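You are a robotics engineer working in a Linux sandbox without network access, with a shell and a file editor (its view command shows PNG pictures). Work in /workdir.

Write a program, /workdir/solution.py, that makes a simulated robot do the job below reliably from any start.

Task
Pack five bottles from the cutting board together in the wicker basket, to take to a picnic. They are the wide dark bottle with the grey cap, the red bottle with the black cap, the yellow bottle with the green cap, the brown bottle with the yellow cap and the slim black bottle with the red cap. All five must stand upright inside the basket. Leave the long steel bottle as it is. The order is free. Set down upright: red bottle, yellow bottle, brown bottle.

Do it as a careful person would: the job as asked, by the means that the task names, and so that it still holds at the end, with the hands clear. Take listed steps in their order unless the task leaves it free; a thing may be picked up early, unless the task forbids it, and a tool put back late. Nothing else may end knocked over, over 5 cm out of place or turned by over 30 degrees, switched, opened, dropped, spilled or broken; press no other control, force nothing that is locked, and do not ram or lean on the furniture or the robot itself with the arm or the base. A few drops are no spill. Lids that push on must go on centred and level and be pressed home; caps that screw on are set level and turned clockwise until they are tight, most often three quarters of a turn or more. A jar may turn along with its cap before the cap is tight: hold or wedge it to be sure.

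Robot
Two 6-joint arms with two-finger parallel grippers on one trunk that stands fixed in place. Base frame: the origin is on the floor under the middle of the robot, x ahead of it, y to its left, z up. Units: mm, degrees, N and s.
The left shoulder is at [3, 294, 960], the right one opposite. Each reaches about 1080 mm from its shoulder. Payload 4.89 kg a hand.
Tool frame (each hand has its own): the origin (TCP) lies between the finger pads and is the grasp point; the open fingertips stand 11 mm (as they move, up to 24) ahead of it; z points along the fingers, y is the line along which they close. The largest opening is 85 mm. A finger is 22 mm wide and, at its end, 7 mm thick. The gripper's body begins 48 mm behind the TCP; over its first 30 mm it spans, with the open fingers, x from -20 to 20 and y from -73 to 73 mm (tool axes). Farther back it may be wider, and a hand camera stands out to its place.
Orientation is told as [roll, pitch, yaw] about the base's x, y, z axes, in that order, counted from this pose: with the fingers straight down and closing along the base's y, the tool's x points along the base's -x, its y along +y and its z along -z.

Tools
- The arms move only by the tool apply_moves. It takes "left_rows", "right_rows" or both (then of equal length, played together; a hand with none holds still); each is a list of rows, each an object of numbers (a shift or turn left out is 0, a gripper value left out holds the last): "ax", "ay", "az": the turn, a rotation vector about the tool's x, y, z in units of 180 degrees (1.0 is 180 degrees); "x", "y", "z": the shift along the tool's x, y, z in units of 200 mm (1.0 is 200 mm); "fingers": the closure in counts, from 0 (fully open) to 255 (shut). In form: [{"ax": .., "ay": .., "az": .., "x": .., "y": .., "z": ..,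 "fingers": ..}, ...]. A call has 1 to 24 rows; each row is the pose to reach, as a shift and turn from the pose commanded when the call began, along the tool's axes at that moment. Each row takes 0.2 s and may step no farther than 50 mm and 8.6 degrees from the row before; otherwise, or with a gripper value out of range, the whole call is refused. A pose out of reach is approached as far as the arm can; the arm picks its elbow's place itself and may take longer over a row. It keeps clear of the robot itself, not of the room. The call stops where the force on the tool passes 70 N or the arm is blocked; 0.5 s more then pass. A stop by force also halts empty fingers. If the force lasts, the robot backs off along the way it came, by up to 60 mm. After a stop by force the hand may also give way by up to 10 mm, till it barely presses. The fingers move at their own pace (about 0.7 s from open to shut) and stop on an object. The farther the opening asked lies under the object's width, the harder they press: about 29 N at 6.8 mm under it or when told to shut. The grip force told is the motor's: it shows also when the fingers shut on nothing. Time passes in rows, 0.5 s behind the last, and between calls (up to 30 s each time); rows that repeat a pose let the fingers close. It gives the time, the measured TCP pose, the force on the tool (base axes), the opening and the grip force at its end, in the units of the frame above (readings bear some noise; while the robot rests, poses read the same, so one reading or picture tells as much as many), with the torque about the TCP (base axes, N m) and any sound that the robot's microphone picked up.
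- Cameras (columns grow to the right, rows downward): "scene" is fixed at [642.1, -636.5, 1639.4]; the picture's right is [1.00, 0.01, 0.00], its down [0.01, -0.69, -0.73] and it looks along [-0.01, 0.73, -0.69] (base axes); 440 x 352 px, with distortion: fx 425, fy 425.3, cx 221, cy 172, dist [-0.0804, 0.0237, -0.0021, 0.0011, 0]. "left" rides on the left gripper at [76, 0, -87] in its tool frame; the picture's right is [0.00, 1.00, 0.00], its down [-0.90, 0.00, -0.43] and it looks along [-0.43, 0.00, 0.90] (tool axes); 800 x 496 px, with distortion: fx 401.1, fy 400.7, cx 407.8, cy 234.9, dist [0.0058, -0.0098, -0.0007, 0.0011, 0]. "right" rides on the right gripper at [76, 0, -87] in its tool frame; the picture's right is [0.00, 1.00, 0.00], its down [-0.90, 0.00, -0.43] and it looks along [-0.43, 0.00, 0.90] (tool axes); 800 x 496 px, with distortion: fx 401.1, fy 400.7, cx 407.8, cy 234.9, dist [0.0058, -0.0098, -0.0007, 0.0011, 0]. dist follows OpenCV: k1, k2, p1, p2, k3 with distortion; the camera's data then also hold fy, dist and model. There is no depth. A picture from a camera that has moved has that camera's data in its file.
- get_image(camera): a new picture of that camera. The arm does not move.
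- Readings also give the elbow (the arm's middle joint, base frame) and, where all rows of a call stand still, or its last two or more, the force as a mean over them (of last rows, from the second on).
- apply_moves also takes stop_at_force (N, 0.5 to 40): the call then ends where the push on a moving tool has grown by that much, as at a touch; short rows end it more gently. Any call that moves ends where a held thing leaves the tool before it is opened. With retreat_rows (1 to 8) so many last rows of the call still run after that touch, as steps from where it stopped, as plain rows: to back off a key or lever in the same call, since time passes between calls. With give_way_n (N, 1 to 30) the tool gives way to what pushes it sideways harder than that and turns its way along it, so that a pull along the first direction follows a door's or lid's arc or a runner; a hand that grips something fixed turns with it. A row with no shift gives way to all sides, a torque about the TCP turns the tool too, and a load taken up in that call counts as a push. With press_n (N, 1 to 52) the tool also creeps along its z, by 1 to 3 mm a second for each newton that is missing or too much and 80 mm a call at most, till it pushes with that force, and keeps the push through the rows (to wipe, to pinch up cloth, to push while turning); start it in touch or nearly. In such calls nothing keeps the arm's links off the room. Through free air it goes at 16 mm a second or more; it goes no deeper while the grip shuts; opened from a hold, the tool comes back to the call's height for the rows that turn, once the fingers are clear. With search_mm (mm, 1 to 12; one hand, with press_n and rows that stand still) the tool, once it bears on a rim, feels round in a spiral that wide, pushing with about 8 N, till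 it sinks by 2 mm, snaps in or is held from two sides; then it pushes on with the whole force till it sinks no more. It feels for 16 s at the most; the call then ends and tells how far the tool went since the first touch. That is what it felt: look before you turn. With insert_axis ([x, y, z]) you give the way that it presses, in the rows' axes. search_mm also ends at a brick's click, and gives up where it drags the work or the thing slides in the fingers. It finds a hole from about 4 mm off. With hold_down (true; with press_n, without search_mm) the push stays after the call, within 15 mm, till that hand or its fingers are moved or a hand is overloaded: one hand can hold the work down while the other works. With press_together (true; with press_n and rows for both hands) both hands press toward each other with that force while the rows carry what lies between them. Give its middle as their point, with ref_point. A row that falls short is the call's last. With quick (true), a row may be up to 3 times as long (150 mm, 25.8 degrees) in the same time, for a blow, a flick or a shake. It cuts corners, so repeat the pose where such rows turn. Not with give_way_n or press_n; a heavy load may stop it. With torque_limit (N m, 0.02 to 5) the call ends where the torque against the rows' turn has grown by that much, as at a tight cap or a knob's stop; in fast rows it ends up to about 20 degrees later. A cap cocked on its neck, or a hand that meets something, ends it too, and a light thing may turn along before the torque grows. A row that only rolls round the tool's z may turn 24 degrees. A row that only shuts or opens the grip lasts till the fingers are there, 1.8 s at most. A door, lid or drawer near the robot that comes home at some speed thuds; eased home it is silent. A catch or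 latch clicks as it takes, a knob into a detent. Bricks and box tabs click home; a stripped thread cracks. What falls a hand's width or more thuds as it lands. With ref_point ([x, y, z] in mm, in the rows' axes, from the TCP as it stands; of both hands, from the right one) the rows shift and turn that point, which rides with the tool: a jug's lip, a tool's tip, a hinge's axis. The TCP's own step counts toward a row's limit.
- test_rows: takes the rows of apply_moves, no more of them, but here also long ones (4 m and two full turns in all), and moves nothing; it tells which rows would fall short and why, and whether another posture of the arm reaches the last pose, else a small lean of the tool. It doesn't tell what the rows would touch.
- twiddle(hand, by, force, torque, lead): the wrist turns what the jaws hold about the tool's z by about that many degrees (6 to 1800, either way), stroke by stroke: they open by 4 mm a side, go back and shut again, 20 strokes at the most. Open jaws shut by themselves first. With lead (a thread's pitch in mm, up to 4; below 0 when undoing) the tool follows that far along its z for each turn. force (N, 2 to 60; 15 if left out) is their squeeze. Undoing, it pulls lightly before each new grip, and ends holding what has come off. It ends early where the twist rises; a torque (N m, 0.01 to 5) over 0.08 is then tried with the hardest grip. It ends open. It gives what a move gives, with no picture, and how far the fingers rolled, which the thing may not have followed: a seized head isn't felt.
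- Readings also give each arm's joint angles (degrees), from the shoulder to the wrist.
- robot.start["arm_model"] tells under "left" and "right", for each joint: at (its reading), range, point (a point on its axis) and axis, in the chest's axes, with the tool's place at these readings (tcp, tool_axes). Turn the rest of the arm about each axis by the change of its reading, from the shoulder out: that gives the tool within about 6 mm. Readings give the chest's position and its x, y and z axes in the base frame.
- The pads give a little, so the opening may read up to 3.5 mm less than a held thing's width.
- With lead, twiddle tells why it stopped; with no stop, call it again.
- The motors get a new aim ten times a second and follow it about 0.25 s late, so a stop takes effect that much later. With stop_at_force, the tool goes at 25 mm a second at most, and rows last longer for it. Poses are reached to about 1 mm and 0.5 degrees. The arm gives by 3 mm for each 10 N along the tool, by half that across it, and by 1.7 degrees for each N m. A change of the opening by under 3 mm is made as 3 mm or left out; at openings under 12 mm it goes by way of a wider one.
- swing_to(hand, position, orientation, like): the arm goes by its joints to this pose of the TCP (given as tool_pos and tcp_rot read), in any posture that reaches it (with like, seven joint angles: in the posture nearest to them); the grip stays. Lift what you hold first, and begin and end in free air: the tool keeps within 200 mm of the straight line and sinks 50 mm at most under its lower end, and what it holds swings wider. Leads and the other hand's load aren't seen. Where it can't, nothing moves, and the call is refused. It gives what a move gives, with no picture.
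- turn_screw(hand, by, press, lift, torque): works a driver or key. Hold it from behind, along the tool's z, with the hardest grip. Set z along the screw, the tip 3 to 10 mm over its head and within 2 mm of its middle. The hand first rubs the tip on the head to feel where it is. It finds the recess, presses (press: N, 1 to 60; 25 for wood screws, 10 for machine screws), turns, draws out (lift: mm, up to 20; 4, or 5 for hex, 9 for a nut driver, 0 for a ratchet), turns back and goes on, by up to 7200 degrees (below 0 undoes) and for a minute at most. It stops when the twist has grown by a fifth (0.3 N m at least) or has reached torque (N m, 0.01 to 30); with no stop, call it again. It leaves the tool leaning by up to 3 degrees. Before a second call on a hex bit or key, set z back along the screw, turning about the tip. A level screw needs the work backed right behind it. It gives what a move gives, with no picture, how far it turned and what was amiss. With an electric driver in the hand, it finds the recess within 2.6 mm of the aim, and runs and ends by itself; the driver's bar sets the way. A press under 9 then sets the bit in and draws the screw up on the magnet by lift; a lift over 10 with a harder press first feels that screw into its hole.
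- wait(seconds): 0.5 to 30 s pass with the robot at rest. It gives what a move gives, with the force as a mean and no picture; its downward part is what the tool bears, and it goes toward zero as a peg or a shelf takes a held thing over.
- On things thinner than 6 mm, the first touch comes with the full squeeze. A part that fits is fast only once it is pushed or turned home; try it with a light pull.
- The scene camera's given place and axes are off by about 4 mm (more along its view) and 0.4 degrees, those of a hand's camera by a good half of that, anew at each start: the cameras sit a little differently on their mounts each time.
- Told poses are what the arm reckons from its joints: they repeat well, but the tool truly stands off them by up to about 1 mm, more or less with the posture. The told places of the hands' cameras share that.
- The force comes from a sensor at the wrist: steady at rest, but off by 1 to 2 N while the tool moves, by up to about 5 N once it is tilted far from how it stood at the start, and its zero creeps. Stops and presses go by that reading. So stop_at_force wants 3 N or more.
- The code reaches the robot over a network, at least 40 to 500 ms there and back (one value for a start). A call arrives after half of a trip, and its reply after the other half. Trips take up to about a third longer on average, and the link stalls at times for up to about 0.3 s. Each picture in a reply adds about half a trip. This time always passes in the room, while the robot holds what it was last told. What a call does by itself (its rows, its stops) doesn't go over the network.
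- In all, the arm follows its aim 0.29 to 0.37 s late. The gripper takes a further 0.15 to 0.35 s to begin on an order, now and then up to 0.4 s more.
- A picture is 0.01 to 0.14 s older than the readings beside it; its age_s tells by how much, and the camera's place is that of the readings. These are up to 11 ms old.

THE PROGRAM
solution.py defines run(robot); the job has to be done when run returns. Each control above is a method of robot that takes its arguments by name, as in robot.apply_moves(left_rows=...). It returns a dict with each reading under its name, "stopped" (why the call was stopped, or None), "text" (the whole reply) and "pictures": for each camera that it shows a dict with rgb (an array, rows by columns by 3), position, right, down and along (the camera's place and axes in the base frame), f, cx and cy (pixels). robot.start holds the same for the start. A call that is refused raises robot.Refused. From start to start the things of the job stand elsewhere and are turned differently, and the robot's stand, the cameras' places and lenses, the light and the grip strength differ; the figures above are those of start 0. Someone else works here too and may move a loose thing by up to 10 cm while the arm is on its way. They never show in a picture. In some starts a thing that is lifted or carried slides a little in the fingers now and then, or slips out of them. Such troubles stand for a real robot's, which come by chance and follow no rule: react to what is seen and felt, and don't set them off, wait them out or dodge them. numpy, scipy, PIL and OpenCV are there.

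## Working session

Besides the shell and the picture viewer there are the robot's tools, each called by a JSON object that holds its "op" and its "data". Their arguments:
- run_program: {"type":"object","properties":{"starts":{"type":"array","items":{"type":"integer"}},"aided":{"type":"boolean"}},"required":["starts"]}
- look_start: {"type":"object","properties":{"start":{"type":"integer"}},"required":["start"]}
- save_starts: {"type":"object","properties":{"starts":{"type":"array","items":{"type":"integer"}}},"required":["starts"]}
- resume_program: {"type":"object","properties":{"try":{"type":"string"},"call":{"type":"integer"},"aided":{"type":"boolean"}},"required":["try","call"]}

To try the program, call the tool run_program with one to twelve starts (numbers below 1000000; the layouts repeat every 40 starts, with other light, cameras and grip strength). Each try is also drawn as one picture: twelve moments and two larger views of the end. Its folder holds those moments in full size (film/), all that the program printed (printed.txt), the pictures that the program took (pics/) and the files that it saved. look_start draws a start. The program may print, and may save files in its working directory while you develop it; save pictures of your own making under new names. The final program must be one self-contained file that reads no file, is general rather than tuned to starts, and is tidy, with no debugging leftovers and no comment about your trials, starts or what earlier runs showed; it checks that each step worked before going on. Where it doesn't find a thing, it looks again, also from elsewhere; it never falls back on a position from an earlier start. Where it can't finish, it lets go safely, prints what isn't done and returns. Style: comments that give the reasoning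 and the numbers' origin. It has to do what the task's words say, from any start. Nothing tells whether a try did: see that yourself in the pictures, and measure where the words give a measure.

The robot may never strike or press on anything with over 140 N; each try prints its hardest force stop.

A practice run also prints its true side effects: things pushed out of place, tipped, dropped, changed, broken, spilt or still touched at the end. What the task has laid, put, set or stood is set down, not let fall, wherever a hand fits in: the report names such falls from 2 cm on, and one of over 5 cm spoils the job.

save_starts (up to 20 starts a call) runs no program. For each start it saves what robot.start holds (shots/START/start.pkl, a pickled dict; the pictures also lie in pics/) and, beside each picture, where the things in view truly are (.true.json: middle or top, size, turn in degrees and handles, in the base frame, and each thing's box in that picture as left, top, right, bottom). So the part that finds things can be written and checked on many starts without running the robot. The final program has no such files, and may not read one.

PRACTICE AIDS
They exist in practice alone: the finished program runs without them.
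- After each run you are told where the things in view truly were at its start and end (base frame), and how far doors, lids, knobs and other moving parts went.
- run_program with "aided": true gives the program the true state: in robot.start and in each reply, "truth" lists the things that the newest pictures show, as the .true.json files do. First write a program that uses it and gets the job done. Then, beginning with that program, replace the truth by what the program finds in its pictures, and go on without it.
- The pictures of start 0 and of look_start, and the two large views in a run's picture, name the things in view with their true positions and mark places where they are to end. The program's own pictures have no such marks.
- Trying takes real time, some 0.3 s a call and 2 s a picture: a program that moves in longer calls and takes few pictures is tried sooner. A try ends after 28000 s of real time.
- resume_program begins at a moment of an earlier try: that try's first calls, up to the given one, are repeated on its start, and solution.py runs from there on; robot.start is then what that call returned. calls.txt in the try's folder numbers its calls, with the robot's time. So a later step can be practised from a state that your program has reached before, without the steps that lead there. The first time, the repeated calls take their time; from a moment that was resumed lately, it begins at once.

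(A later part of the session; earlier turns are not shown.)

{"op": "run_program", "data": {"starts": [4000,4001,4002,4003,4004,4005,4006,4007,4008,4009], "aided": false}}

```text
start 4000: the program ran to its end; ended at 300 s after 133 calls; force stops 0; side effects: none; picture: runs/029_start4000/film.png
truly, at the start (base frame, mm): greens bottle middle [837.0, -164.0, 1005.0], turned 128.0 degrees; woven basket top [680.0, -140.0, 939.0], turned -90.0 degrees; hot sauce bottle middle [661.0, 85.0, 1009.0], turned -96.0 degrees; lemon juice bottle middle [732.0, 77.0, 1004.0], turned 173.0 degrees; sesame oil bottle middle [821.0, 17.0, 1009.0], turned -1.0 degrees; soy sauce bottle middle [897.0, 103.0, 1023.0], turned -96.0 degrees; woven basket middle [680.0, -140.0, 984.0], turned -90.0 degrees; freezer door middle [475.0, 494.0, 1319.0], turned to 0.0 degrees (shut 0.0, open 115.0); greens bottle cap middle [837.0, -164.0, 1072.0], turned 128.0 degrees
truly, at the end (base frame, mm): greens bottle middle [702.0, -108.0, 1011.0], turned 107.0 degrees; hot sauce bottle middle [644.0, -79.0, 1014.0], turned -16.0 degrees; lemon juice bottle middle [651.0, -201.0, 1009.0], turned -137.0 degrees; sesame oil bottle middle [643.0, -143.0, 1014.0], turned -31.0 degrees; soy sauce bottle middle [706.0, -183.0, 1029.0], turned -76.0 degrees; greens bottle cap middle [702.0, -108.0, 1078.0], turned 107.0 degrees; freezer door middle [475.0, 494.0, 1319.0], turned to 0.0 degrees (shut 0.0, open 115.0); woven basket middle [680.0, -140.0, 984.0], turned -90.0 degrees
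truly, parts that move: freezer door turns from 0 (shut) to 115 (open) degrees: 0 at the start, 0 to 0 on the way, 0 at the end; faucet lever turns from 0 (shut) to 32 (open) degrees: -0 at the start, -0 to -0 on the way, -0 at the end; faucet spout turns from 0 (shut) to 95 (open) degrees: 0 at the start, 0 to 0 on the way, 0 at the end
All five bottles stand in the basket.

start 4001: the program ran to its end; ended at 326 s after 129 calls; force stops 0; side effects: none; picture: runs/029_start4001/film.png
truly, at the start (base frame, mm): greens bottle middle [834.0, 11.0, 1005.0], turned 33.0 degrees; woven basket top [680.0, -90.0, 939.0], turned -90.0 degrees; hot sauce bottle middle [712.0, 96.0, 1009.0], turned -160.0 degrees; lemon juice bottle middle [645.0, 145.0, 1004.0], turned -90.0 degrees; sesame oil bottle middle [794.0, 114.0, 1009.0], turned 165.0 degrees; soy sauce bottle middle [879.0, 124.0, 1023.0], turned 16.0 degrees; freezer door middle [475.0, 544.0, 1319.0], turned to 0.0 degrees (shut 0.0, open 115.0); woven basket middle [680.0, -90.0, 984.0], turned -90.0 degrees; greens bottle cap middle [835.0, 11.0, 1072.0], turned 33.0 degrees
truly, at the end (base frame, mm): greens bottle middle [703.0, -67.0, 1011.0], turned 23.0 degrees; hot sauce bottle middle [643.0, -93.0, 1014.0], turned 180.0 degrees; lemon juice bottle middle [650.0, -147.0, 1009.0], turned -50.0 degrees; sesame oil bottle middle [644.0, -29.0, 1014.0], turned -125.0 degrees; soy sauce bottle middle [713.0, -143.0, 1029.0], turned 26.0 degrees; greens bottle cap middle [703.0, -67.0, 1078.0], turned 23.0 degrees; freezer door middle [475.0, 544.0, 1319.0], turned to 0.0 degrees (shut 0.0, open 115.0); woven basket middle [680.0, -90.0, 984.0], turned -90.0 degrees
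truly, parts that move: freezer door turns from 0 (shut) to 115 (open) degrees: 0 at the start, 0 to 0 on the way, 0 at the end; faucet spout turns from 0 (shut) to 95 (open) degrees: 0 at the start, 0 to 0 on the way, 0 at the end; faucet lever turns from 0 (shut) to 32 (open) degrees: -0 at the start, -0 to -0 on the way, -0 at the end; disposal switch turns from 0 (shut) to 44 (open) degrees: -0 at the start, -0 to -0 on the way, -0 at the end
All five bottles stand in the basket.

start 4002: the program ran to its end; ended at 348 s after 132 calls; force stops 0; side effects: none; picture: runs/029_start4002/film.png
truly, at the start (base frame, mm): greens bottle middle [826.0, -171.0, 1005.0], turned -10.0 degrees; woven basket top [680.0, -90.0, 939.0], turned -90.0 degrees; hot sauce bottle middle [824.0, 92.0, 1009.0], turned -91.0 degrees; lemon juice bottle middle [637.0, 52.0, 1004.0], turned -96.0 degrees; sesame oil bottle middle [763.0, 168.0, 1009.0], turned 167.0 degrees; soy sauce bottle middle [859.0, 17.0, 1024.0], turned 102.0 degrees; woven basket middle [680.0, -90.0, 984.0], turned -90.0 degrees; greens bottle cap middle [826.0, -171.0, 1072.0], turned -10.0 degrees; freezer door middle [475.0, 544.0, 1319.0], turned to 0.0 degrees (shut 0.0, open 115.0); sweetener box middle [614.0, -595.0, 992.0], turned -98.0 degrees; cutting board middle [810.0, -8.0, 926.0], turned -90.0 degrees
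truly, at the end (base frame, mm): greens bottle middle [703.0, -59.0, 1011.0], turned -10.0 degrees; hot sauce bottle middle [645.0, -30.0, 1014.0], turned -1.0 degrees; lemon juice bottle middle [645.0, -148.0, 1009.0], turned -67.0 degrees; sesame oil bottle middle [644.0, -91.0, 1014.0], turned 156.0 degrees; soy sauce bottle middle [705.0, -135.0, 1029.0], turned 112.0 degrees; greens bottle cap middle [703.0, -59.0, 1078.0], turned -10.0 degrees; freezer door middle [475.0, 544.0, 1319.0], turned to 0.0 degrees (shut 0.0, open 115.0); woven basket middle [680.0, -90.0, 984.0], turned -90.0 degrees
truly, parts that move: freezer door turns from 0 (shut) to 115 (open) degrees: 0 at the start, 0 to 0 on the way, 0 at the end; disposal switch turns from 0 (shut) to 44 (open) degrees: -0 at the start, -0 to -0 on the way, -0 at the end; faucet spout turns from 0 (shut) to 95 (open) degrees: 0 at the start, 0 to 0 on the way, 0 at the end; faucet lever turns from 0 (shut) to 32 (open) degrees: -0 at the start, -0 to -0 on the way, -0 at the end
All five bottles stand in the basket.

start 4003: the program ran to its end; ended at 285 s after 134 calls; force stops 0; side effects: none; picture: runs/029_start4003/film.png
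truly, at the start (base frame, mm): greens bottle middle [852.0, -139.0, 1005.0], turned -169.0 degrees; woven basket top [673.0, -102.0, 939.0], turned -95.0 degrees; hot sauce bottle middle [868.0, 144.0, 1009.0], turned -31.0 degrees; lemon juice bottle middle [693.0, 76.0, 1004.0], turned 10.0 degrees; sesame oil bottle middle [773.0, 83.0, 1009.0], turned 171.0 degrees; soy sauce bottle middle [858.0, -4.0, 1024.0], turned -106.0 degrees; freezer door middle [475.0, 544.0, 1319.0], turned to 0.0 degrees (shut 0.0, open 115.0); woven basket middle [673.0, -102.0, 984.0], turned -95.0 degrees; greens bottle cap middle [852.0, -139.0, 1072.0], turned -169.0 degrees
truly, at the end (base frame, mm): greens bottle middle [647.0, -132.0, 1011.0], turned -169.0 degrees; woven basket top [673.0, -102.0, 939.0], turned -95.0 degrees; hot sauce bottle middle [703.0, -167.0, 1014.0], turned 20.0 degrees; lemon juice bottle middle [711.0, -47.0, 1009.0], turned 50.0 degrees; sesame oil bottle middle [708.0, -101.0, 1014.0], turned 151.0 degrees; soy sauce bottle middle [651.0, -54.0, 1029.0], turned -116.0 degrees; greens bottle cap middle [647.0, -132.0, 1078.0], turned -169.0 degrees; freezer door middle [475.0, 544.0, 1319.0], turned to 0.0 degrees (shut 0.0, open 115.0); woven basket middle [673.0, -102.0, 984.0], turned -95.0 degrees
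truly, parts that move: freezer door turns from 0 (shut) to 115 (open) degrees: 0 at the start, 0 to 0 on the way, 0 at the end; faucet spout turns from 0 (shut) to 95 (open) degrees: 0 at the start, 0 to 0 on the way, 0 at the end; faucet lever turns from 0 (shut) to 32 (open) degrees: -0 at the start, -0 to -0 on the way, -0 at the end; disposal switch turns from 0 (shut) to 44 (open) degrees: -0 at the start, -0 to -0 on the way, -0 at the end
All five bottles stand in the basket.

start 4004: the program ran to its end; ended at 370 s after 154 calls; force stops 0; side effects: none; picture: runs/029_start4004/film.png
truly, at the start (base frame, mm): greens bottle middle [845.0, -133.0, 1005.0], turned 155.0 degrees; woven basket top [680.0, -90.0, 939.0], turned -90.0 degrees; hot sauce bottle middle [862.0, 6.0, 1009.0], turned -76.0 degrees; lemon juice bottle middle [809.0, 156.0, 1004.0], turned -111.0 degrees; sesame oil bottle middle [670.0, 132.0, 1009.0], turned 83.0 degrees; soy sauce bottle middle [795.0, 77.0, 1024.0], turned 88.0 degrees; woven basket middle [680.0, -90.0, 984.0], turned -90.0 degrees; greens bottle cap middle [845.0, -133.0, 1072.0], turned 155.0 degrees; freezer door middle [475.0, 544.0, 1319.0], turned to 0.0 degrees (shut 0.0, open 115.0); cutting board middle [810.0, -8.0, 926.0], turned -90.0 degrees; sweetener box middle [614.0, -595.0, 992.0], turned -98.0 degrees
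truly, at the end (base frame, mm): greens bottle middle [659.0, -110.0, 1011.0], turned 154.0 degrees; hot sauce bottle middle [717.0, -87.0, 1014.0], turned -100.0 degrees; lemon juice bottle middle [714.0, -150.0, 1009.0], turned -83.0 degrees; sesame oil bottle middle [707.0, -36.0, 1014.0], turned 120.0 degrees; soy sauce bottle middle [648.0, -32.0, 1029.0], turned 78.0 degrees; greens bottle cap middle [659.0, -110.0, 1078.0], turned 154.0 degrees; freezer door middle [475.0, 544.0, 1319.0], turned to 0.0 degrees (shut 0.0, open 115.0); woven basket middle [680.0, -90.0, 984.0], turned -90.0 degrees
truly, parts that move: freezer door turns from 0 (shut) to 115 (open) degrees: 0 at the start, 0 to 0 on the way, 0 at the end; faucet spout turns from 0 (shut) to 95 (open) degrees: 0 at the start, 0 to 0 on the way, 0 at the end; faucet lever turns from 0 (shut) to 32 (open) degrees: -0 at the start, -0 to -0 on the way, -0 at the end; disposal switch turns from 0 (shut) to 44 (open) degrees: -0 at the start, -0 to -0 on the way, -0 at the end
Looking again: the brown bottle slipped out of the fingers.
All five bottles stand in the basket.

start 4005: the program ran to its end; ended at 302 s after 136 calls; force stops 0; side effects: none; picture: runs/029_start4005/film.png
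truly, at the start (base frame, mm): greens bottle middle [840.0, -102.0, 1005.0], turned 107.0 degrees; woven basket top [680.0, -40.0, 939.0], turned -90.0 degrees; hot sauce bottle middle [673.0, 122.0, 1009.0], turned -76.0 degrees; lemon juice bottle middle [659.0, 206.0, 1004.0], turned 13.0 degrees; sesame oil bottle middle [868.0, 162.0, 1009.0], turned -11.0 degrees; soy sauce bottle middle [832.0, 69.0, 1024.0], turned 47.0 degrees; sweetener box middle [614.0, -545.0, 992.0], turned -98.0 degrees; kitchen timer dial middle [452.0, -860.0, 953.0], turned to 0.0 degrees (shut 0.0, open 330.0); freezer door middle [475.0, 594.0, 1319.0], turned to 0.0 degrees (shut 0.0, open 115.0); coffee scoop middle [586.0, 306.0, 1572.0], turned -124.0 degrees; kitchen timer middle [452.0, -860.0, 927.0], turned -90.0 degrees; pasta server middle [704.0, -694.0, 996.0], turned -88.0 degrees; dish soap spray bottle middle [525.0, -903.0, 1056.0], turned -152.0 degrees; cinnamon bottle middle [560.0, 389.0, 1616.0], turned -110.0 degrees; portafilter middle [668.0, 306.0, 1581.0], turned -104.0 degrees; tea tablets box middle [615.0, -895.0, 994.0], turned -140.0 degrees
truly, at the end (base frame, mm): greens bottle middle [657.0, -63.0, 1011.0], turned 107.0 degrees; hot sauce bottle middle [716.0, -37.0, 1014.0], turned -85.0 degrees; lemon juice bottle middle [713.0, 18.0, 1009.0], turned -14.0 degrees; sesame oil bottle middle [715.0, -99.0, 1014.0], turned 38.0 degrees; soy sauce bottle middle [652.0, 11.0, 1029.0], turned 47.0 degrees; greens bottle cap middle [658.0, -63.0, 1078.0], turned 107.0 degrees; woven basket middle [680.0, -40.0, 984.0], turned -90.0 degrees; freezer door middle [475.0, 594.0, 1319.0], turned to 0.0 degrees (shut 0.0, open 115.0); portafilter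 middle [668.0, 306.0, 1581.0], turned -104.0 degrees; coffee scoop middle [586.0, 306.0, 1572.0], turned -124.0 degrees; cinnamon bottle middle [560.0, 389.0, 1616.0], turned -110.0 degrees
truly, parts that move: kitchen timer dial turns from 0 (shut) to 330 (open) degrees: 0 at the start, 0 to 0 on the way, 0 at the end; freezer door turns from 0 (shut) to 115 (open) degrees: 0 at the start, 0 to 0 on the way, 0 at the end; faucet spout turns from 0 (shut) to 95 (open) degrees: 0 at the start, 0 to 0 on the way, 0 at the end; faucet lever turns from 0 (shut) to 32 (open) degrees: -0 at the start, -0 to -0 on the way, -0 at the end
All five bottles stand in the basket.

start 4006: the program ran to its end; ended at 321 s after 130 calls; force stops 0; side effects: none; picture: runs/029_start4006/film.png
truly, at the start (base frame, mm): greens bottle middle [829.0, -33.0, 1005.0], turned 90.0 degrees; woven basket top [680.0, -40.0, 939.0], turned -90.0 degrees; hot sauce bottle middle [645.0, 110.0, 1009.0], turned -90.0 degrees; lemon juice bottle middle [645.0, 195.0, 1004.0], turned -90.0 degrees; sesame oil bottle middle [860.0, 154.0, 1009.0], turned -132.0 degrees; soy sauce bottle middle [770.0, 202.0, 1024.0], turned -7.0 degrees; woven basket middle [680.0, -40.0, 984.0], turned -90.0 degrees; freezer door middle [475.0, 594.0, 1319.0], turned to 0.0 degrees (shut 0.0, open 115.0); greens bottle cap middle [830.0, -33.0, 1072.0], turned 90.0 degrees
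truly, at the end (base frame, mm): greens bottle middle [704.0, -5.0, 1011.0], turned 89.0 degrees; woven basket top [680.0, -40.0, 939.0], turned -90.0 degrees; hot sauce bottle middle [644.0, 23.0, 1014.0], turned -20.0 degrees; lemon juice bottle middle [653.0, -97.0, 1009.0], turned -60.0 degrees; sesame oil bottle middle [645.0, -42.0, 1014.0], turned -152.0 degrees; soy sauce bottle middle [711.0, -78.0, 1029.0], turned 3.0 degrees; greens bottle cap middle [704.0, -5.0, 1078.0], turned 89.0 degrees; woven basket middle [680.0, -40.0, 984.0], turned -90.0 degrees; freezer door middle [475.0, 594.0, 1319.0], turned to 0.0 degrees (shut 0.0, open 115.0)
truly, parts that move: freezer door turns from 0 (shut) to 115 (open) degrees: 0 at the start, 0 to 0 on the way, 0 at the end; faucet lever turns from 0 (shut) to 32 (open) degrees: -0 at the start, -0 to -0 on the way, -0 at the end; faucet spout turns from 0 (shut) to 95 (open) degrees: 0 at the start, 0 to 0 on the way, 0 at the end
All five bottles stand in the basket.

start 4007: the program ran to its end; ended at 456 s after 172 calls; force stops 0; side effects: none; picture: runs/029_start4007/film.png
truly, at the start (base frame, mm): greens bottle middle [858.0, -180.0, 1005.0], turned 77.0 degrees; hot sauce bottle middle [685.0, 16.0, 1009.0], turned -173.0 degrees; lemon juice bottle middle [868.0, 82.0, 1004.0], turned -111.0 degrees; sesame oil bottle middle [648.0, 112.0, 1009.0], turned -96.0 degrees; soy sauce bottle middle [816.0, -50.0, 1024.0], turned 128.0 degrees; woven basket middle [680.0, -140.0, 984.0], turned -90.0 degrees; greens bottle cap middle [858.0, -180.0, 1072.0], turned 77.0 degrees; freezer door middle [475.0, 494.0, 1319.0], turned to 0.0 degrees (shut 0.0, open 115.0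); cutting board middle [810.0, -58.0, 926.0], turned -90.0 degrees
truly, at the end (base frame, mm): greens bottle middle [658.0, -163.0, 1011.0], turned 77.0 degrees; hot sauce bottle middle [718.0, -135.0, 1014.0], turned -179.0 degrees; lemon juice bottle middle [716.0, -80.0, 1009.0], turned -111.0 degrees; sesame oil bottle middle [715.0, -200.0, 1014.0], turned -19.0 degrees; soy sauce bottle middle [652.0, -91.0, 1029.0], turned 128.0 degrees; greens bottle cap middle [658.0, -163.0, 1078.0], turned 77.0 degrees; freezer door middle [475.0, 494.0, 1319.0], turned to 0.0 degrees (shut 0.0, open 115.0); woven basket middle [680.0, -140.0, 984.0], turned -90.0 degrees
truly, parts that move: freezer door turns from 0 (shut) to 115 (open) degrees: 0 at the start, 0 to 0 on the way, 0 at the end; faucet spout turns from 0 (shut) to 95 (open) degrees: 0 at the start, 0 to 0 on the way, 0 at the end; faucet lever turns from 0 (shut) to 32 (open) degrees: -0 at the start, -0 to -0 on the way, -0 at the end; disposal switch turns from 0 (shut) to 44 (open) degrees: -0 at the start, -0 to -0 on the way, -0 at the end
Looking again: the brown bottle has slid to the fingertips.
Looking again: the brown bottle slipped out of the fingers.
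All five bottles stand in the basket.

start 4008: the program ran to its end; ended at 344 s after 129 calls; force stops 0; side effects: none; picture: runs/029_start4008/film.png
truly, at the start (base frame, mm): greens bottle middle [821.0, -81.0, 1005.0], turned 15.0 degrees; woven basket top [680.0, -140.0, 939.0], turned -90.0 degrees; hot sauce bottle middle [665.0, 12.0, 1009.0], turned 148.0 degrees; lemon juice bottle middle [645.0, 95.0, 1004.0], turned -90.0 degrees; sesame oil bottle middle [759.0, 50.0, 1009.0], turned 145.0 degrees; soy sauce bottle middle [858.0, 34.0, 1024.0], turned 34.0 degrees; woven basket middle [680.0, -140.0, 984.0], turned -90.0 degrees; freezer door middle [475.0, 494.0, 1319.0], turned to 0.0 degrees (shut 0.0, open 115.0); greens bottle cap middle [822.0, -81.0, 1072.0], turned 15.0 degrees
truly, at the end (base frame, mm): greens bottle middle [701.0, -116.0, 1011.0], turned 15.0 degrees; hot sauce bottle middle [640.0, -146.0, 1014.0], turned 138.0 degrees; lemon juice bottle middle [651.0, -202.0, 1009.0], turned -36.0 degrees; sesame oil bottle middle [645.0, -82.0, 1014.0], turned -145.0 degrees; soy sauce bottle middle [709.0, -192.0, 1029.0], turned 49.0 degrees; greens bottle cap middle [701.0, -116.0, 1078.0], turned 15.0 degrees; freezer door middle [475.0, 494.0, 1319.0], turned to 0.0 degrees (shut 0.0, open 115.0); woven basket middle [680.0, -140.0, 984.0], turned -90.0 degrees
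truly, parts that move: freezer door turns from 0 (shut) to 115 (open) degrees: 0 at the start, 0 to 0 on the way, 0 at the end; faucet spout turns from 0 (shut) to 95 (open) degrees: 0 at the start, 0 to 0 on the way, 0 at the end; faucet lever turns from 0 (shut) to 32 (open) degrees: -0 at the start, -0 to -0 on the way, -0 at the end; disposal switch turns from 0 (shut) to 44 (open) degrees: -0 at the start, -0 to -0 on the way, -0 at the end
All five bottles stand in the basket.

start 4009: the program ran to its end; ended at 326 s after 130 calls; force stops 0; side effects: none; picture: runs/029_start4009/film.png
truly, at the start (base frame, mm): greens bottle middle [848.0, -104.0, 1005.0], turned -67.0 degrees; woven basket top [680.0, -90.0, 939.0], turned -90.0 degrees; hot sauce bottle middle [645.0, 60.0, 1009.0], turned -90.0 degrees; lemon juice bottle middle [646.0, 152.0, 1004.0], turned 51.0 degrees; sesame oil bottle middle [735.0, 135.0, 1009.0], turned -90.0 degrees; soy sauce bottle middle [813.0, -5.0, 1024.0], turned 172.0 degrees; woven basket middle [680.0, -90.0, 984.0], turned -90.0 degrees; greens bottle cap middle [848.0, -104.0, 1072.0], turned -67.0 degrees; cutting board middle [810.0, -8.0, 926.0], turned -90.0 degrees; freezer door middle [475.0, 544.0, 1319.0], turned to 0.0 degrees (shut 0.0, open 115.0); sweetener box middle [614.0, -595.0, 992.0], turned -98.0 degrees
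truly, at the end (base frame, mm): greens bottle middle [702.0, -56.0, 1011.0], turned -77.0 degrees; hot sauce bottle middle [644.0, -27.0, 1014.0], turned -20.0 degrees; lemon juice bottle middle [656.0, -148.0, 1009.0], turned 101.0 degrees; sesame oil bottle middle [644.0, -93.0, 1014.0], turned -100.0 degrees; soy sauce bottle middle [711.0, -129.0, 1029.0], turned -168.0 degrees; greens bottle cap middle [702.0, -56.0, 1078.0], turned -77.0 degrees; freezer door middle [475.0, 544.0, 1319.0], turned to 0.0 degrees (shut 0.0, open 115.0); woven basket middle [680.0, -90.0, 984.0], turned -90.0 degrees
truly, parts that move: freezer door turns from 0 (shut) to 115 (open) degrees: 0 at the start, 0 to 0 on the way, 0 at the end; faucet spout turns from 0 (shut) to 95 (open) degrees: 0 at the start, 0 to 0 on the way, 0 at the end; faucet lever turns from 0 (shut) to 32 (open) degrees: -0 at the start, -0 to -0 on the way, -0 at the end
All five bottles stand in the basket.
```

{"op": "run_program", "data": {"starts": [4010,4011,4012,4013,4014,4015,4016,4017,4018,4019], "aided": false}}

```text
start 4010: the program ran to its end; ended at 301 s after 131 calls; force stops 0; side effects: none; picture: runs/030_start4010/film.png
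truly, at the start (base frame, mm): greens bottle middle [817.0, -120.0, 1005.0], turned -160.0 degrees; woven basket top [680.0, -40.0, 939.0], turned -90.0 degrees; hot sauce bottle middle [829.0, 172.0, 1009.0], turned -121.0 degrees; lemon juice bottle middle [669.0, 189.0, 1004.0], turned 96.0 degrees; sesame oil bottle middle [857.0, 64.0, 1009.0], turned 116.0 degrees; soy sauce bottle middle [751.0, 154.0, 1024.0], turned -99.0 degrees; woven basket middle [680.0, -40.0, 984.0], turned -90.0 degrees; greens bottle cap middle [817.0, -120.0, 1072.0], turned -160.0 degrees; freezer door middle [475.0, 594.0, 1319.0], turned to 0.0 degrees (shut 0.0, open 115.0); sweetener box middle [614.0, -545.0, 992.0], turned -98.0 degrees; cutting board middle [810.0, 42.0, 926.0], turned -90.0 degrees
truly, at the end (base frame, mm): greens bottle middle [700.0, -67.0, 1011.0], turned -179.0 degrees; hot sauce bottle middle [643.0, -36.0, 1014.0], turned -101.0 degrees; lemon juice bottle middle [646.0, 20.0, 1009.0], turned 86.0 degrees; sesame oil bottle middle [642.0, -102.0, 1014.0], turned 136.0 degrees; soy sauce bottle middle [712.0, 16.0, 1029.0], turned -109.0 degrees; greens bottle cap middle [700.0, -67.0, 1078.0], turned -179.0 degrees; woven basket middle [680.0, -40.0, 984.0], turned -90.0 degrees; freezer door middle [475.0, 594.0, 1319.0], turned to 0.0 degrees (shut 0.0, open 115.0)
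truly, parts that move: freezer door turns from 0 (shut) to 115 (open) degrees: 0 at the start, 0 to 0 on the way, 0 at the end; faucet lever turns from 0 (shut) to 32 (open) degrees: -0 at the start, -0 to -0 on the way, -0 at the end; disposal switch turns from 0 (shut) to 44 (open) degrees: -0 at the start, -0 to -0 on the way, -0 at the end; faucet spout turns from 0 (shut) to 95 (open) degrees: 0 at the start, 0 to 0 on the way, 0 at the end
All five bottles stand in the basket.

start 4011: the program ran to its end; ended at 399 s after 177 calls; force stops 0; side effects: none; picture: runs/030_start4011/film.png
truly, at the start (base frame, mm): greens bottle middle [847.0, -101.0, 1005.0], turned -113.0 degrees; woven basket top [680.0, -40.0, 939.0], turned -90.0 degrees; hot sauce bottle middle [822.0, 204.0, 1009.0], turned -9.0 degrees; lemon juice bottle middle [635.0, 103.0, 1004.0], turned -88.0 degrees; sesame oil bottle middle [659.0, 212.0, 1009.0], turned 163.0 degrees; soy sauce bottle middle [849.0, 111.0, 1024.0], turned 18.0 degrees; woven basket middle [680.0, -40.0, 984.0], turned -90.0 degrees; greens bottle cap middle [847.0, -101.0, 1072.0], turned -113.0 degrees; freezer door middle [475.0, 594.0, 1319.0], turned to 0.0 degrees (shut 0.0, open 115.0)
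truly, at the end (base frame, mm): greens bottle middle [657.0, -72.0, 1011.0], turned -113.0 degrees; woven basket top [680.0, -40.0, 939.0], turned -90.0 degrees; hot sauce bottle middle [718.0, -102.0, 1014.0], turned 51.0 degrees; lemon juice bottle middle [708.0, 21.0, 1009.0], turned -121.0 degrees; sesame oil bottle middle [714.0, -37.0, 1014.0], turned 177.0 degrees; soy sauce bottle middle [648.0, 2.0, 1029.0], turned 18.0 degrees; greens bottle cap middle [658.0, -72.0, 1078.0], turned -113.0 degrees; woven basket middle [680.0, -40.0, 984.0], turned -90.0 degrees; freezer door middle [475.0, 594.0, 1319.0], turned to 0.0 degrees (shut 0.0, open 115.0)
truly, parts that move: freezer door turns from 0 (shut) to 115 (open) degrees: 0 at the start, 0 to 0 on the way, 0 at the end; faucet spout turns from 0 (shut) to 95 (open) degrees: 0 at the start, 0 to 0 on the way, 0 at the end; faucet lever turns from 0 (shut) to 32 (open) degrees: -0 at the start, -0 to -0 on the way, -0 at the end
Looking again: the brown bottle has slid to the fingertips.
All five bottles stand in the basket.

start 4012: the program ran to its end; ended at 335 s after 132 calls; force stops 0; side effects: none; picture: runs/030_start4012/film.png
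truly, at the start (base frame, mm): greens bottle middle [884.0, -200.0, 1005.0], turned 6.0 degrees; woven basket top [730.0, -140.0, 939.0], turned -90.0 degrees; hot sauce bottle middle [695.0, 10.0, 1009.0], turned -90.0 degrees; lemon juice bottle middle [698.0, 110.0, 1004.0], turned 3.0 degrees; sesame oil bottle middle [862.0, -13.0, 1009.0], turned -159.0 degrees; soy sauce bottle middle [941.0, 117.0, 1023.0], turned -4.0 degrees; woven basket middle [730.0, -140.0, 984.0], turned -90.0 degrees; freezer door middle [525.0, 494.0, 1319.0], turned to 0.0 degrees (shut 0.0, open 115.0); greens bottle cap middle [884.0, -200.0, 1072.0], turned 6.0 degrees
truly, at the end (base frame, mm): greens bottle middle [753.0, -118.0, 1011.0], turned -4.0 degrees; hot sauce bottle middle [693.0, -144.0, 1014.0], turned -120.0 degrees; lemon juice bottle middle [701.0, -199.0, 1009.0], turned 43.0 degrees; sesame oil bottle middle [697.0, -81.0, 1014.0], turned -79.0 degrees; soy sauce bottle middle [761.0, -191.0, 1029.0], turned 16.0 degrees; greens bottle cap middle [753.0, -118.0, 1078.0], turned -4.0 degrees; freezer door middle [525.0, 494.0, 1319.0], turned to 0.0 degrees (shut 0.0, open 115.0); woven basket middle [730.0, -140.0, 984.0], turned -90.0 degrees
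truly, parts that move: freezer door turns from 0 (shut) to 115 (open) degrees: 0 at the start, 0 to 0 on the way, 0 at the end; faucet spout turns from 0 (shut) to 95 (open) degrees: 0 at the start, 0 to 0 on the way, 0 at the end; faucet lever turns from 0 (shut) to 32 (open) degrees: -0 at the start, -0 to -0 on the way, -0 at the end; disposal switch turns from 0 (shut) to 44 (open) degrees: -0 at the start, -0 to -0 on the way, -0 at the end
All five bottles stand in the basket.

start 4013: the program ran to its end; ended at 293 s after 128 calls; force stops 0; side effects: none; picture: runs/030_start4013/film.png
truly, at the start (base frame, mm): greens bottle middle [840.0, -70.0, 1005.0], turned 113.0 degrees; hot sauce bottle middle [641.0, 211.0, 1009.0], turned -83.0 degrees; lemon juice bottle middle [842.0, 167.0, 1004.0], turned -135.0 degrees; sesame oil bottle middle [735.0, 185.0, 1009.0], turned -90.0 degrees; soy sauce bottle middle [837.0, 47.0, 1024.0], turned -166.0 degrees; sweetener box middle [614.0, -545.0, 992.0], turned -98.0 degrees; kitchen timer dial middle [452.0, -860.0, 953.0], turned to 0.0 degrees (shut 0.0, open 330.0); kitchen timer middle [452.0, -860.0, 927.0], turned -90.0 degrees; pasta server middle [704.0, -694.0, 996.0], turned -88.0 degrees; woven basket middle [680.0, -40.0, 984.0], turned -90.0 degrees; dish soap spray bottle middle [525.0, -903.0, 1056.0], turned -152.0 degrees; tea tablets box middle [615.0, -895.0, 994.0], turned -140.0 degrees; freezer door middle [475.0, 594.0, 1319.0], turned to 0.0 degrees (shut 0.0, open 115.0); plastic cup middle [766.0, -625.0, 975.0], turned -90.0 degrees
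truly, at the end (base frame, mm): greens bottle middle [700.0, -17.0, 1011.0], turned 103.0 degrees; hot sauce bottle middle [642.0, -43.0, 1014.0], turned -103.0 degrees; lemon juice bottle middle [650.0, -98.0, 1009.0], turned -105.0 degrees; sesame oil bottle middle [646.0, 20.0, 1014.0], turned -20.0 degrees; soy sauce bottle middle [711.0, -90.0, 1029.0], turned -156.0 degrees; greens bottle cap middle [700.0, -17.0, 1078.0], turned 103.0 degrees; woven basket middle [680.0, -40.0, 984.0], turned -90.0 degrees; freezer door middle [475.0, 594.0, 1319.0], turned to 0.0 degrees (shut 0.0, open 115.0)
truly, parts that move: kitchen timer dial turns from 0 (shut) to 330 (open) degrees: 0 at the start, 0 to 0 on the way, 0 at the end; freezer door turns from 0 (shut) to 115 (open) degrees: 0 at the start, 0 to 0 on the way, 0 at the end; faucet spout turns from 0 (shut) to 95 (open) degrees: 0 at the start, 0 to 0 on the way, 0 at the end; faucet lever turns from 0 (shut) to 32 (open) degrees: -0 at the start, -0 to -0 on the way, -0 at the end
All five bottles stand in the basket.

start 4014: the program ran to its end; ended at 309 s after 129 calls; force stops 0; side effects: none; picture: runs/030_start4014/film.png
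truly, at the start (base frame, mm): greens bottle middle [837.0, -86.0, 1005.0], turned 100.0 degrees; woven basket top [680.0, -90.0, 939.0], turned -90.0 degrees; hot sauce bottle middle [815.0, 137.0, 1009.0], turned 109.0 degrees; lemon juice bottle middle [654.0, 123.0, 1004.0], turned -100.0 degrees; sesame oil bottle middle [737.0, 155.0, 1009.0], turned 99.0 degrees; soy sauce bottle middle [813.0, 24.0, 1024.0], turned 28.0 degrees; freezer door middle [475.0, 544.0, 1319.0], turned to 0.0 degrees (shut 0.0, open 115.0); woven basket middle [680.0, -90.0, 984.0], turned -90.0 degrees; greens bottle cap middle [838.0, -86.0, 1072.0], turned 100.0 degrees
truly, at the end (base frame, mm): greens bottle middle [701.0, -114.0, 1011.0], turned 80.0 degrees; hot sauce bottle middle [643.0, -84.0, 1014.0], turned 152.0 degrees; lemon juice bottle middle [649.0, -31.0, 1009.0], turned -110.0 degrees; sesame oil bottle middle [645.0, -150.0, 1014.0], turned 96.0 degrees; soy sauce bottle middle [711.0, -33.0, 1029.0], turned 19.0 degrees; greens bottle cap middle [701.0, -114.0, 1078.0], turned 80.0 degrees; freezer door middle [475.0, 544.0, 1319.0], turned to 0.0 degrees (shut 0.0, open 115.0); woven basket middle [680.0, -90.0, 984.0], turned -90.0 degrees
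truly, parts that move: freezer door turns from 0 (shut) to 115 (open) degrees: 0 at the start, 0 to 0 on the way, 0 at the end; faucet spout turns from 0 (shut) to 95 (open) degrees: 0 at the start, 0 to 0 on the way, 0 at the end; faucet lever turns from 0 (shut) to 32 (open) degrees: -0 at the start, -0 to -0 on the way, -0 at the end
All five bottles stand in the basket.

start 4015: the program ran to its end; ended at 311 s after 130 calls; force stops 0; side effects: none; picture: runs/030_start4015/film.png
truly, at the start (base frame, mm): greens bottle middle [842.0, 57.0, 1005.0], turned -159.0 degrees; woven basket top [680.0, -90.0, 939.0], turned -90.0 degrees; hot sauce bottle middle [645.0, 60.0, 1009.0], turned -90.0 degrees; lemon juice bottle middle [645.0, 166.0, 1004.0], turned 131.0 degrees; sesame oil bottle middle [735.0, 135.0, 1009.0], turned -90.0 degrees; soy sauce bottle middle [839.0, -70.0, 1024.0], turned -138.0 degrees; woven basket middle [680.0, -90.0, 984.0], turned -90.0 degrees; freezer door middle [475.0, 544.0, 1319.0], turned to 0.0 degrees (shut 0.0, open 115.0); greens bottle cap middle [843.0, 57.0, 1072.0], turned -159.0 degrees; cutting board middle [810.0, -8.0, 926.0], turned -90.0 degrees
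truly, at the end (base frame, mm): greens bottle middle [701.0, -62.0, 1011.0], turned -170.0 degrees; hot sauce bottle middle [645.0, -31.0, 1014.0], turned -20.0 degrees; lemon juice bottle middle [650.0, -151.0, 1009.0], turned -179.0 degrees; sesame oil bottle middle [641.0, -93.0, 1014.0], turned -110.0 degrees; soy sauce bottle middle [707.0, -139.0, 1029.0], turned -118.0 degrees; greens bottle cap middle [701.0, -62.0, 1078.0], turned -170.0 degrees; freezer door middle [475.0, 544.0, 1319.0], turned to 0.0 degrees (shut 0.0, open 115.0); woven basket middle [680.0, -90.0, 984.0], turned -90.0 degrees
truly, parts that move: freezer door turns from 0 (shut) to 115 (open) degrees: 0 at the start, 0 to 0 on the way, 0 at the end; faucet spout turns from 0 (shut) to 95 (open) degrees: 0 at the start, 0 to 0 on the way, 0 at the end; faucet lever turns from 0 (shut) to 32 (open) degrees: -0 at the start, -0 to -0 on the way, -0 at the end; disposal switch turns from 0 (shut) to 44 (open) degrees: -0 at the start, -0 to -0 on the way, -0 at the end
All five bottles stand in the basket.

start 4016: the program ran to its end; ended at 332 s after 131 calls; force stops 0; side effects: none; picture: runs/030_start4016/film.png
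truly, at the start (base frame, mm): greens bottle middle [828.0, -149.0, 1005.0], turned 174.0 degrees; woven basket top [680.0, -90.0, 939.0], turned -90.0 degrees; hot sauce bottle middle [645.0, 60.0, 1009.0], turned -90.0 degrees; lemon juice bottle middle [647.0, 125.0, 1004.0], turned 0.0 degrees; sesame oil bottle middle [778.0, 140.0, 1009.0], turned 144.0 degrees; soy sauce bottle middle [841.0, 21.0, 1024.0], turned 174.0 degrees; woven basket middle [680.0, -90.0, 984.0], turned -90.0 degrees; greens bottle cap middle [828.0, -149.0, 1072.0], turned 174.0 degrees; sweetener box middle [614.0, -595.0, 992.0], turned -98.0 degrees; freezer door middle [475.0, 544.0, 1319.0], turned to 0.0 degrees (shut 0.0, open 115.0)
truly, at the end (base frame, mm): greens bottle middle [704.0, -56.0, 1011.0], turned 174.0 degrees; woven basket top [680.0, -90.0, 939.0], turned -90.0 degrees; hot sauce bottle middle [643.0, -29.0, 1014.0], turned -22.0 degrees; lemon juice bottle middle [651.0, -146.0, 1009.0], turned 40.0 degrees; sesame oil bottle middle [645.0, -91.0, 1014.0], turned 123.0 degrees; soy sauce bottle middle [708.0, -127.0, 1029.0], turned -166.0 degrees; greens bottle cap middle [704.0, -56.0, 1078.0], turned 174.0 degrees; freezer door middle [475.0, 544.0, 1319.0], turned to 0.0 degrees (shut 0.0, open 115.0); woven basket middle [680.0, -90.0, 984.0], turned -90.0 degrees
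truly, parts that move: freezer door turns from 0 (shut) to 115 (open) degrees: 0 at the start, 0 to 0 on the way, 0 at the end; disposal switch turns from 0 (shut) to 44 (open) degrees: -0 at the start, -0 to -0 on the way, -0 at the end; faucet lever turns from 0 (shut) to 32 (open) degrees: -0 at the start, -0 to -0 on the way, -0 at the end; faucet spout turns from 0 (shut) to 95 (open) degrees: 0 at the start, 0 to 0 on the way, 0 at the end
All five bottles stand in the basket.

start 4017: the program ran to its end; ended at 297 s after 125 calls; force stops 0; side effects: none; picture: runs/030_start4017/film.png
truly, at the start (base frame, mm): greens bottle middle [890.0, -77.0, 1005.0], turned -156.0 degrees; woven basket top [748.0, -88.0, 939.0], turned 87.0 degrees; hot sauce bottle middle [823.0, 148.0, 1009.0], turned -87.0 degrees; lemon juice bottle middle [892.0, 91.0, 1004.0], turned -67.0 degrees; sesame oil bottle middle [685.0, 216.0, 1009.0], turned -6.0 degrees; soy sauce bottle middle [826.0, 219.0, 1024.0], turned 18.0 degrees; woven basket middle [748.0, -88.0, 984.0], turned 87.0 degrees; greens bottle cap middle [890.0, -77.0, 1072.0], turned -156.0 degrees; freezer door middle [525.0, 594.0, 1319.0], turned to 0.0 degrees (shut 0.0, open 115.0); sweetener box middle [664.0, -545.0, 992.0], turned -98.0 degrees
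truly, at the end (base frame, mm): greens bottle middle [737.0, -96.0, 1011.0], turned -116.0 degrees; hot sauce bottle middle [706.0, -150.0, 1014.0], turned -117.0 degrees; lemon juice bottle middle [777.0, -149.0, 1009.0], turned -27.0 degrees; sesame oil bottle middle [715.0, -27.0, 1014.0], turned -16.0 degrees; soy sauce bottle middle [783.0, -35.0, 1029.0], turned -2.0 degrees; greens bottle cap middle [737.0, -96.0, 1078.0], turned -116.0 degrees; woven basket middle [748.0, -88.0, 984.0], turned 87.0 degrees; freezer door middle [525.0, 594.0, 1319.0], turned to 0.0 degrees (shut 0.0, open 115.0)
truly, parts that move: freezer door turns from 0 (shut) to 115 (open) degrees: 0 at the start, 0 to 0 on the way, 0 at the end; faucet spout turns from 0 (shut) to 95 (open) degrees: 0 at the start, 0 to 0 on the way, 0 at the end; faucet lever turns from 0 (shut) to 32 (open) degrees: -0 at the start, -0 to -0 on the way, -0 at the end
All five bottles stand in the basket.

start 4018: the program ran to its end; ended at 339 s after 126 calls; force stops 0; side effects: none; picture: runs/030_start4018/film.png
truly, at the start (base frame, mm): greens bottle middle [835.0, -203.0, 1005.0], turned -175.0 degrees; woven basket top [680.0, -140.0, 939.0], turned -90.0 degrees; hot sauce bottle middle [679.0, 10.0, 1009.0], turned 154.0 degrees; lemon juice bottle middle [812.0, 52.0, 1004.0], turned 172.0 degrees; sesame oil bottle middle [735.0, 85.0, 1009.0], turned -90.0 degrees; soy sauce bottle middle [830.0, -33.0, 1024.0], turned 149.0 degrees; woven basket middle [680.0, -140.0, 984.0], turned -90.0 degrees; ice pack block middle [524.0, 434.0, 1214.0], turned -85.0 degrees; freezer door middle [475.0, 494.0, 1319.0], turned to 0.0 degrees (shut 0.0, open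 115.0); greens bottle cap middle [836.0, -203.0, 1072.0], turned -175.0 degrees
truly, at the end (base frame, mm): greens bottle middle [702.0, -116.0, 1011.0], turned 175.0 degrees; hot sauce bottle middle [643.0, -144.0, 1014.0], turned 145.0 degrees; lemon juice bottle middle [651.0, -198.0, 1009.0], turned -157.0 degrees; sesame oil bottle middle [645.0, -80.0, 1014.0], turned -31.0 degrees; soy sauce bottle middle [709.0, -189.0, 1029.0], turned 159.0 degrees; greens bottle cap middle [702.0, -116.0, 1078.0], turned 175.0 degrees; freezer door middle [475.0, 494.0, 1319.0], turned to 0.0 degrees (shut 0.0, open 115.0); woven basket middle [680.0, -140.0, 984.0], turned -90.0 degrees
truly, parts that move: freezer door turns from 0 (shut) to 115 (open) degrees: 0 at the start, 0 to 0 on the way, 0 at the end; faucet spout turns from 0 (shut) to 95 (open) degrees: 0 at the start, 0 to 0 on the way, 0 at the end; faucet lever turns from 0 (shut) to 32 (open) degrees: -0 at the start, -0 to -0 on the way, -0 at the end; disposal switch turns from 0 (shut) to 44 (open) degrees: -0 at the start, -0 to -0 on the way, -0 at the end
All five bottles stand in the basket.

start 4019: the program ran to its end; ended at 316 s after 132 calls; force stops 0; side effects: none; picture: runs/030_start4019/film.png
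truly, at the start (base frame, mm): greens bottle middle [845.0, -71.0, 1005.0], turned 95.0 degrees; woven basket top [680.0, -90.0, 939.0], turned -90.0 degrees; hot sauce bottle middle [729.0, 96.0, 1009.0], turned 86.0 degrees; lemon juice bottle middle [844.0, 154.0, 1004.0], turned -34.0 degrees; sesame oil bottle middle [633.0, 134.0, 1009.0], turned 179.0 degrees; soy sauce bottle middle [830.0, 21.0, 1024.0], turned -28.0 degrees; woven basket middle [680.0, -90.0, 984.0], turned -90.0 degrees; freezer door middle [475.0, 544.0, 1319.0], turned to 0.0 degrees (shut 0.0, open 115.0); greens bottle cap middle [846.0, -71.0, 1072.0], turned 95.0 degrees; cutting board middle [810.0, -8.0, 926.0], turned -90.0 degrees; sweetener box middle [614.0, -595.0, 992.0], turned -98.0 degrees
truly, at the end (base frame, mm): greens bottle middle [705.0, -65.0, 1011.0], turned 85.0 degrees; hot sauce bottle middle [644.0, -96.0, 1014.0], turned 76.0 degrees; lemon juice bottle middle [653.0, -149.0, 1009.0], turned 8.0 degrees; sesame oil bottle middle [646.0, -32.0, 1014.0], turned -102.0 degrees; soy sauce bottle middle [710.0, -135.0, 1029.0], turned -9.0 degrees; greens bottle cap middle [705.0, -65.0, 1078.0], turned 85.0 degrees; freezer door middle [475.0, 544.0, 1319.0], turned to 0.0 degrees (shut 0.0, open 115.0); woven basket middle [680.0, -90.0, 984.0], turned -90.0 degrees
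truly, parts that move: freezer door turns from 0 (shut) to 115 (open) degrees: 0 at the start, 0 to 0 on the way, 0 at the end; faucet spout turns from 0 (shut) to 95 (open) degrees: 0 at the start, 0 to 0 on the way, 0 at the end; faucet lever turns from 0 (shut) to 32 (open) degrees: -0 at the start, -0 to -0 on the way, -0 at the end; disposal switch turns from 0 (shut) to 44 (open) degrees: -0 at the start, -0 to -0 on the way, -0 at the end
All five bottles stand in the basket.
```

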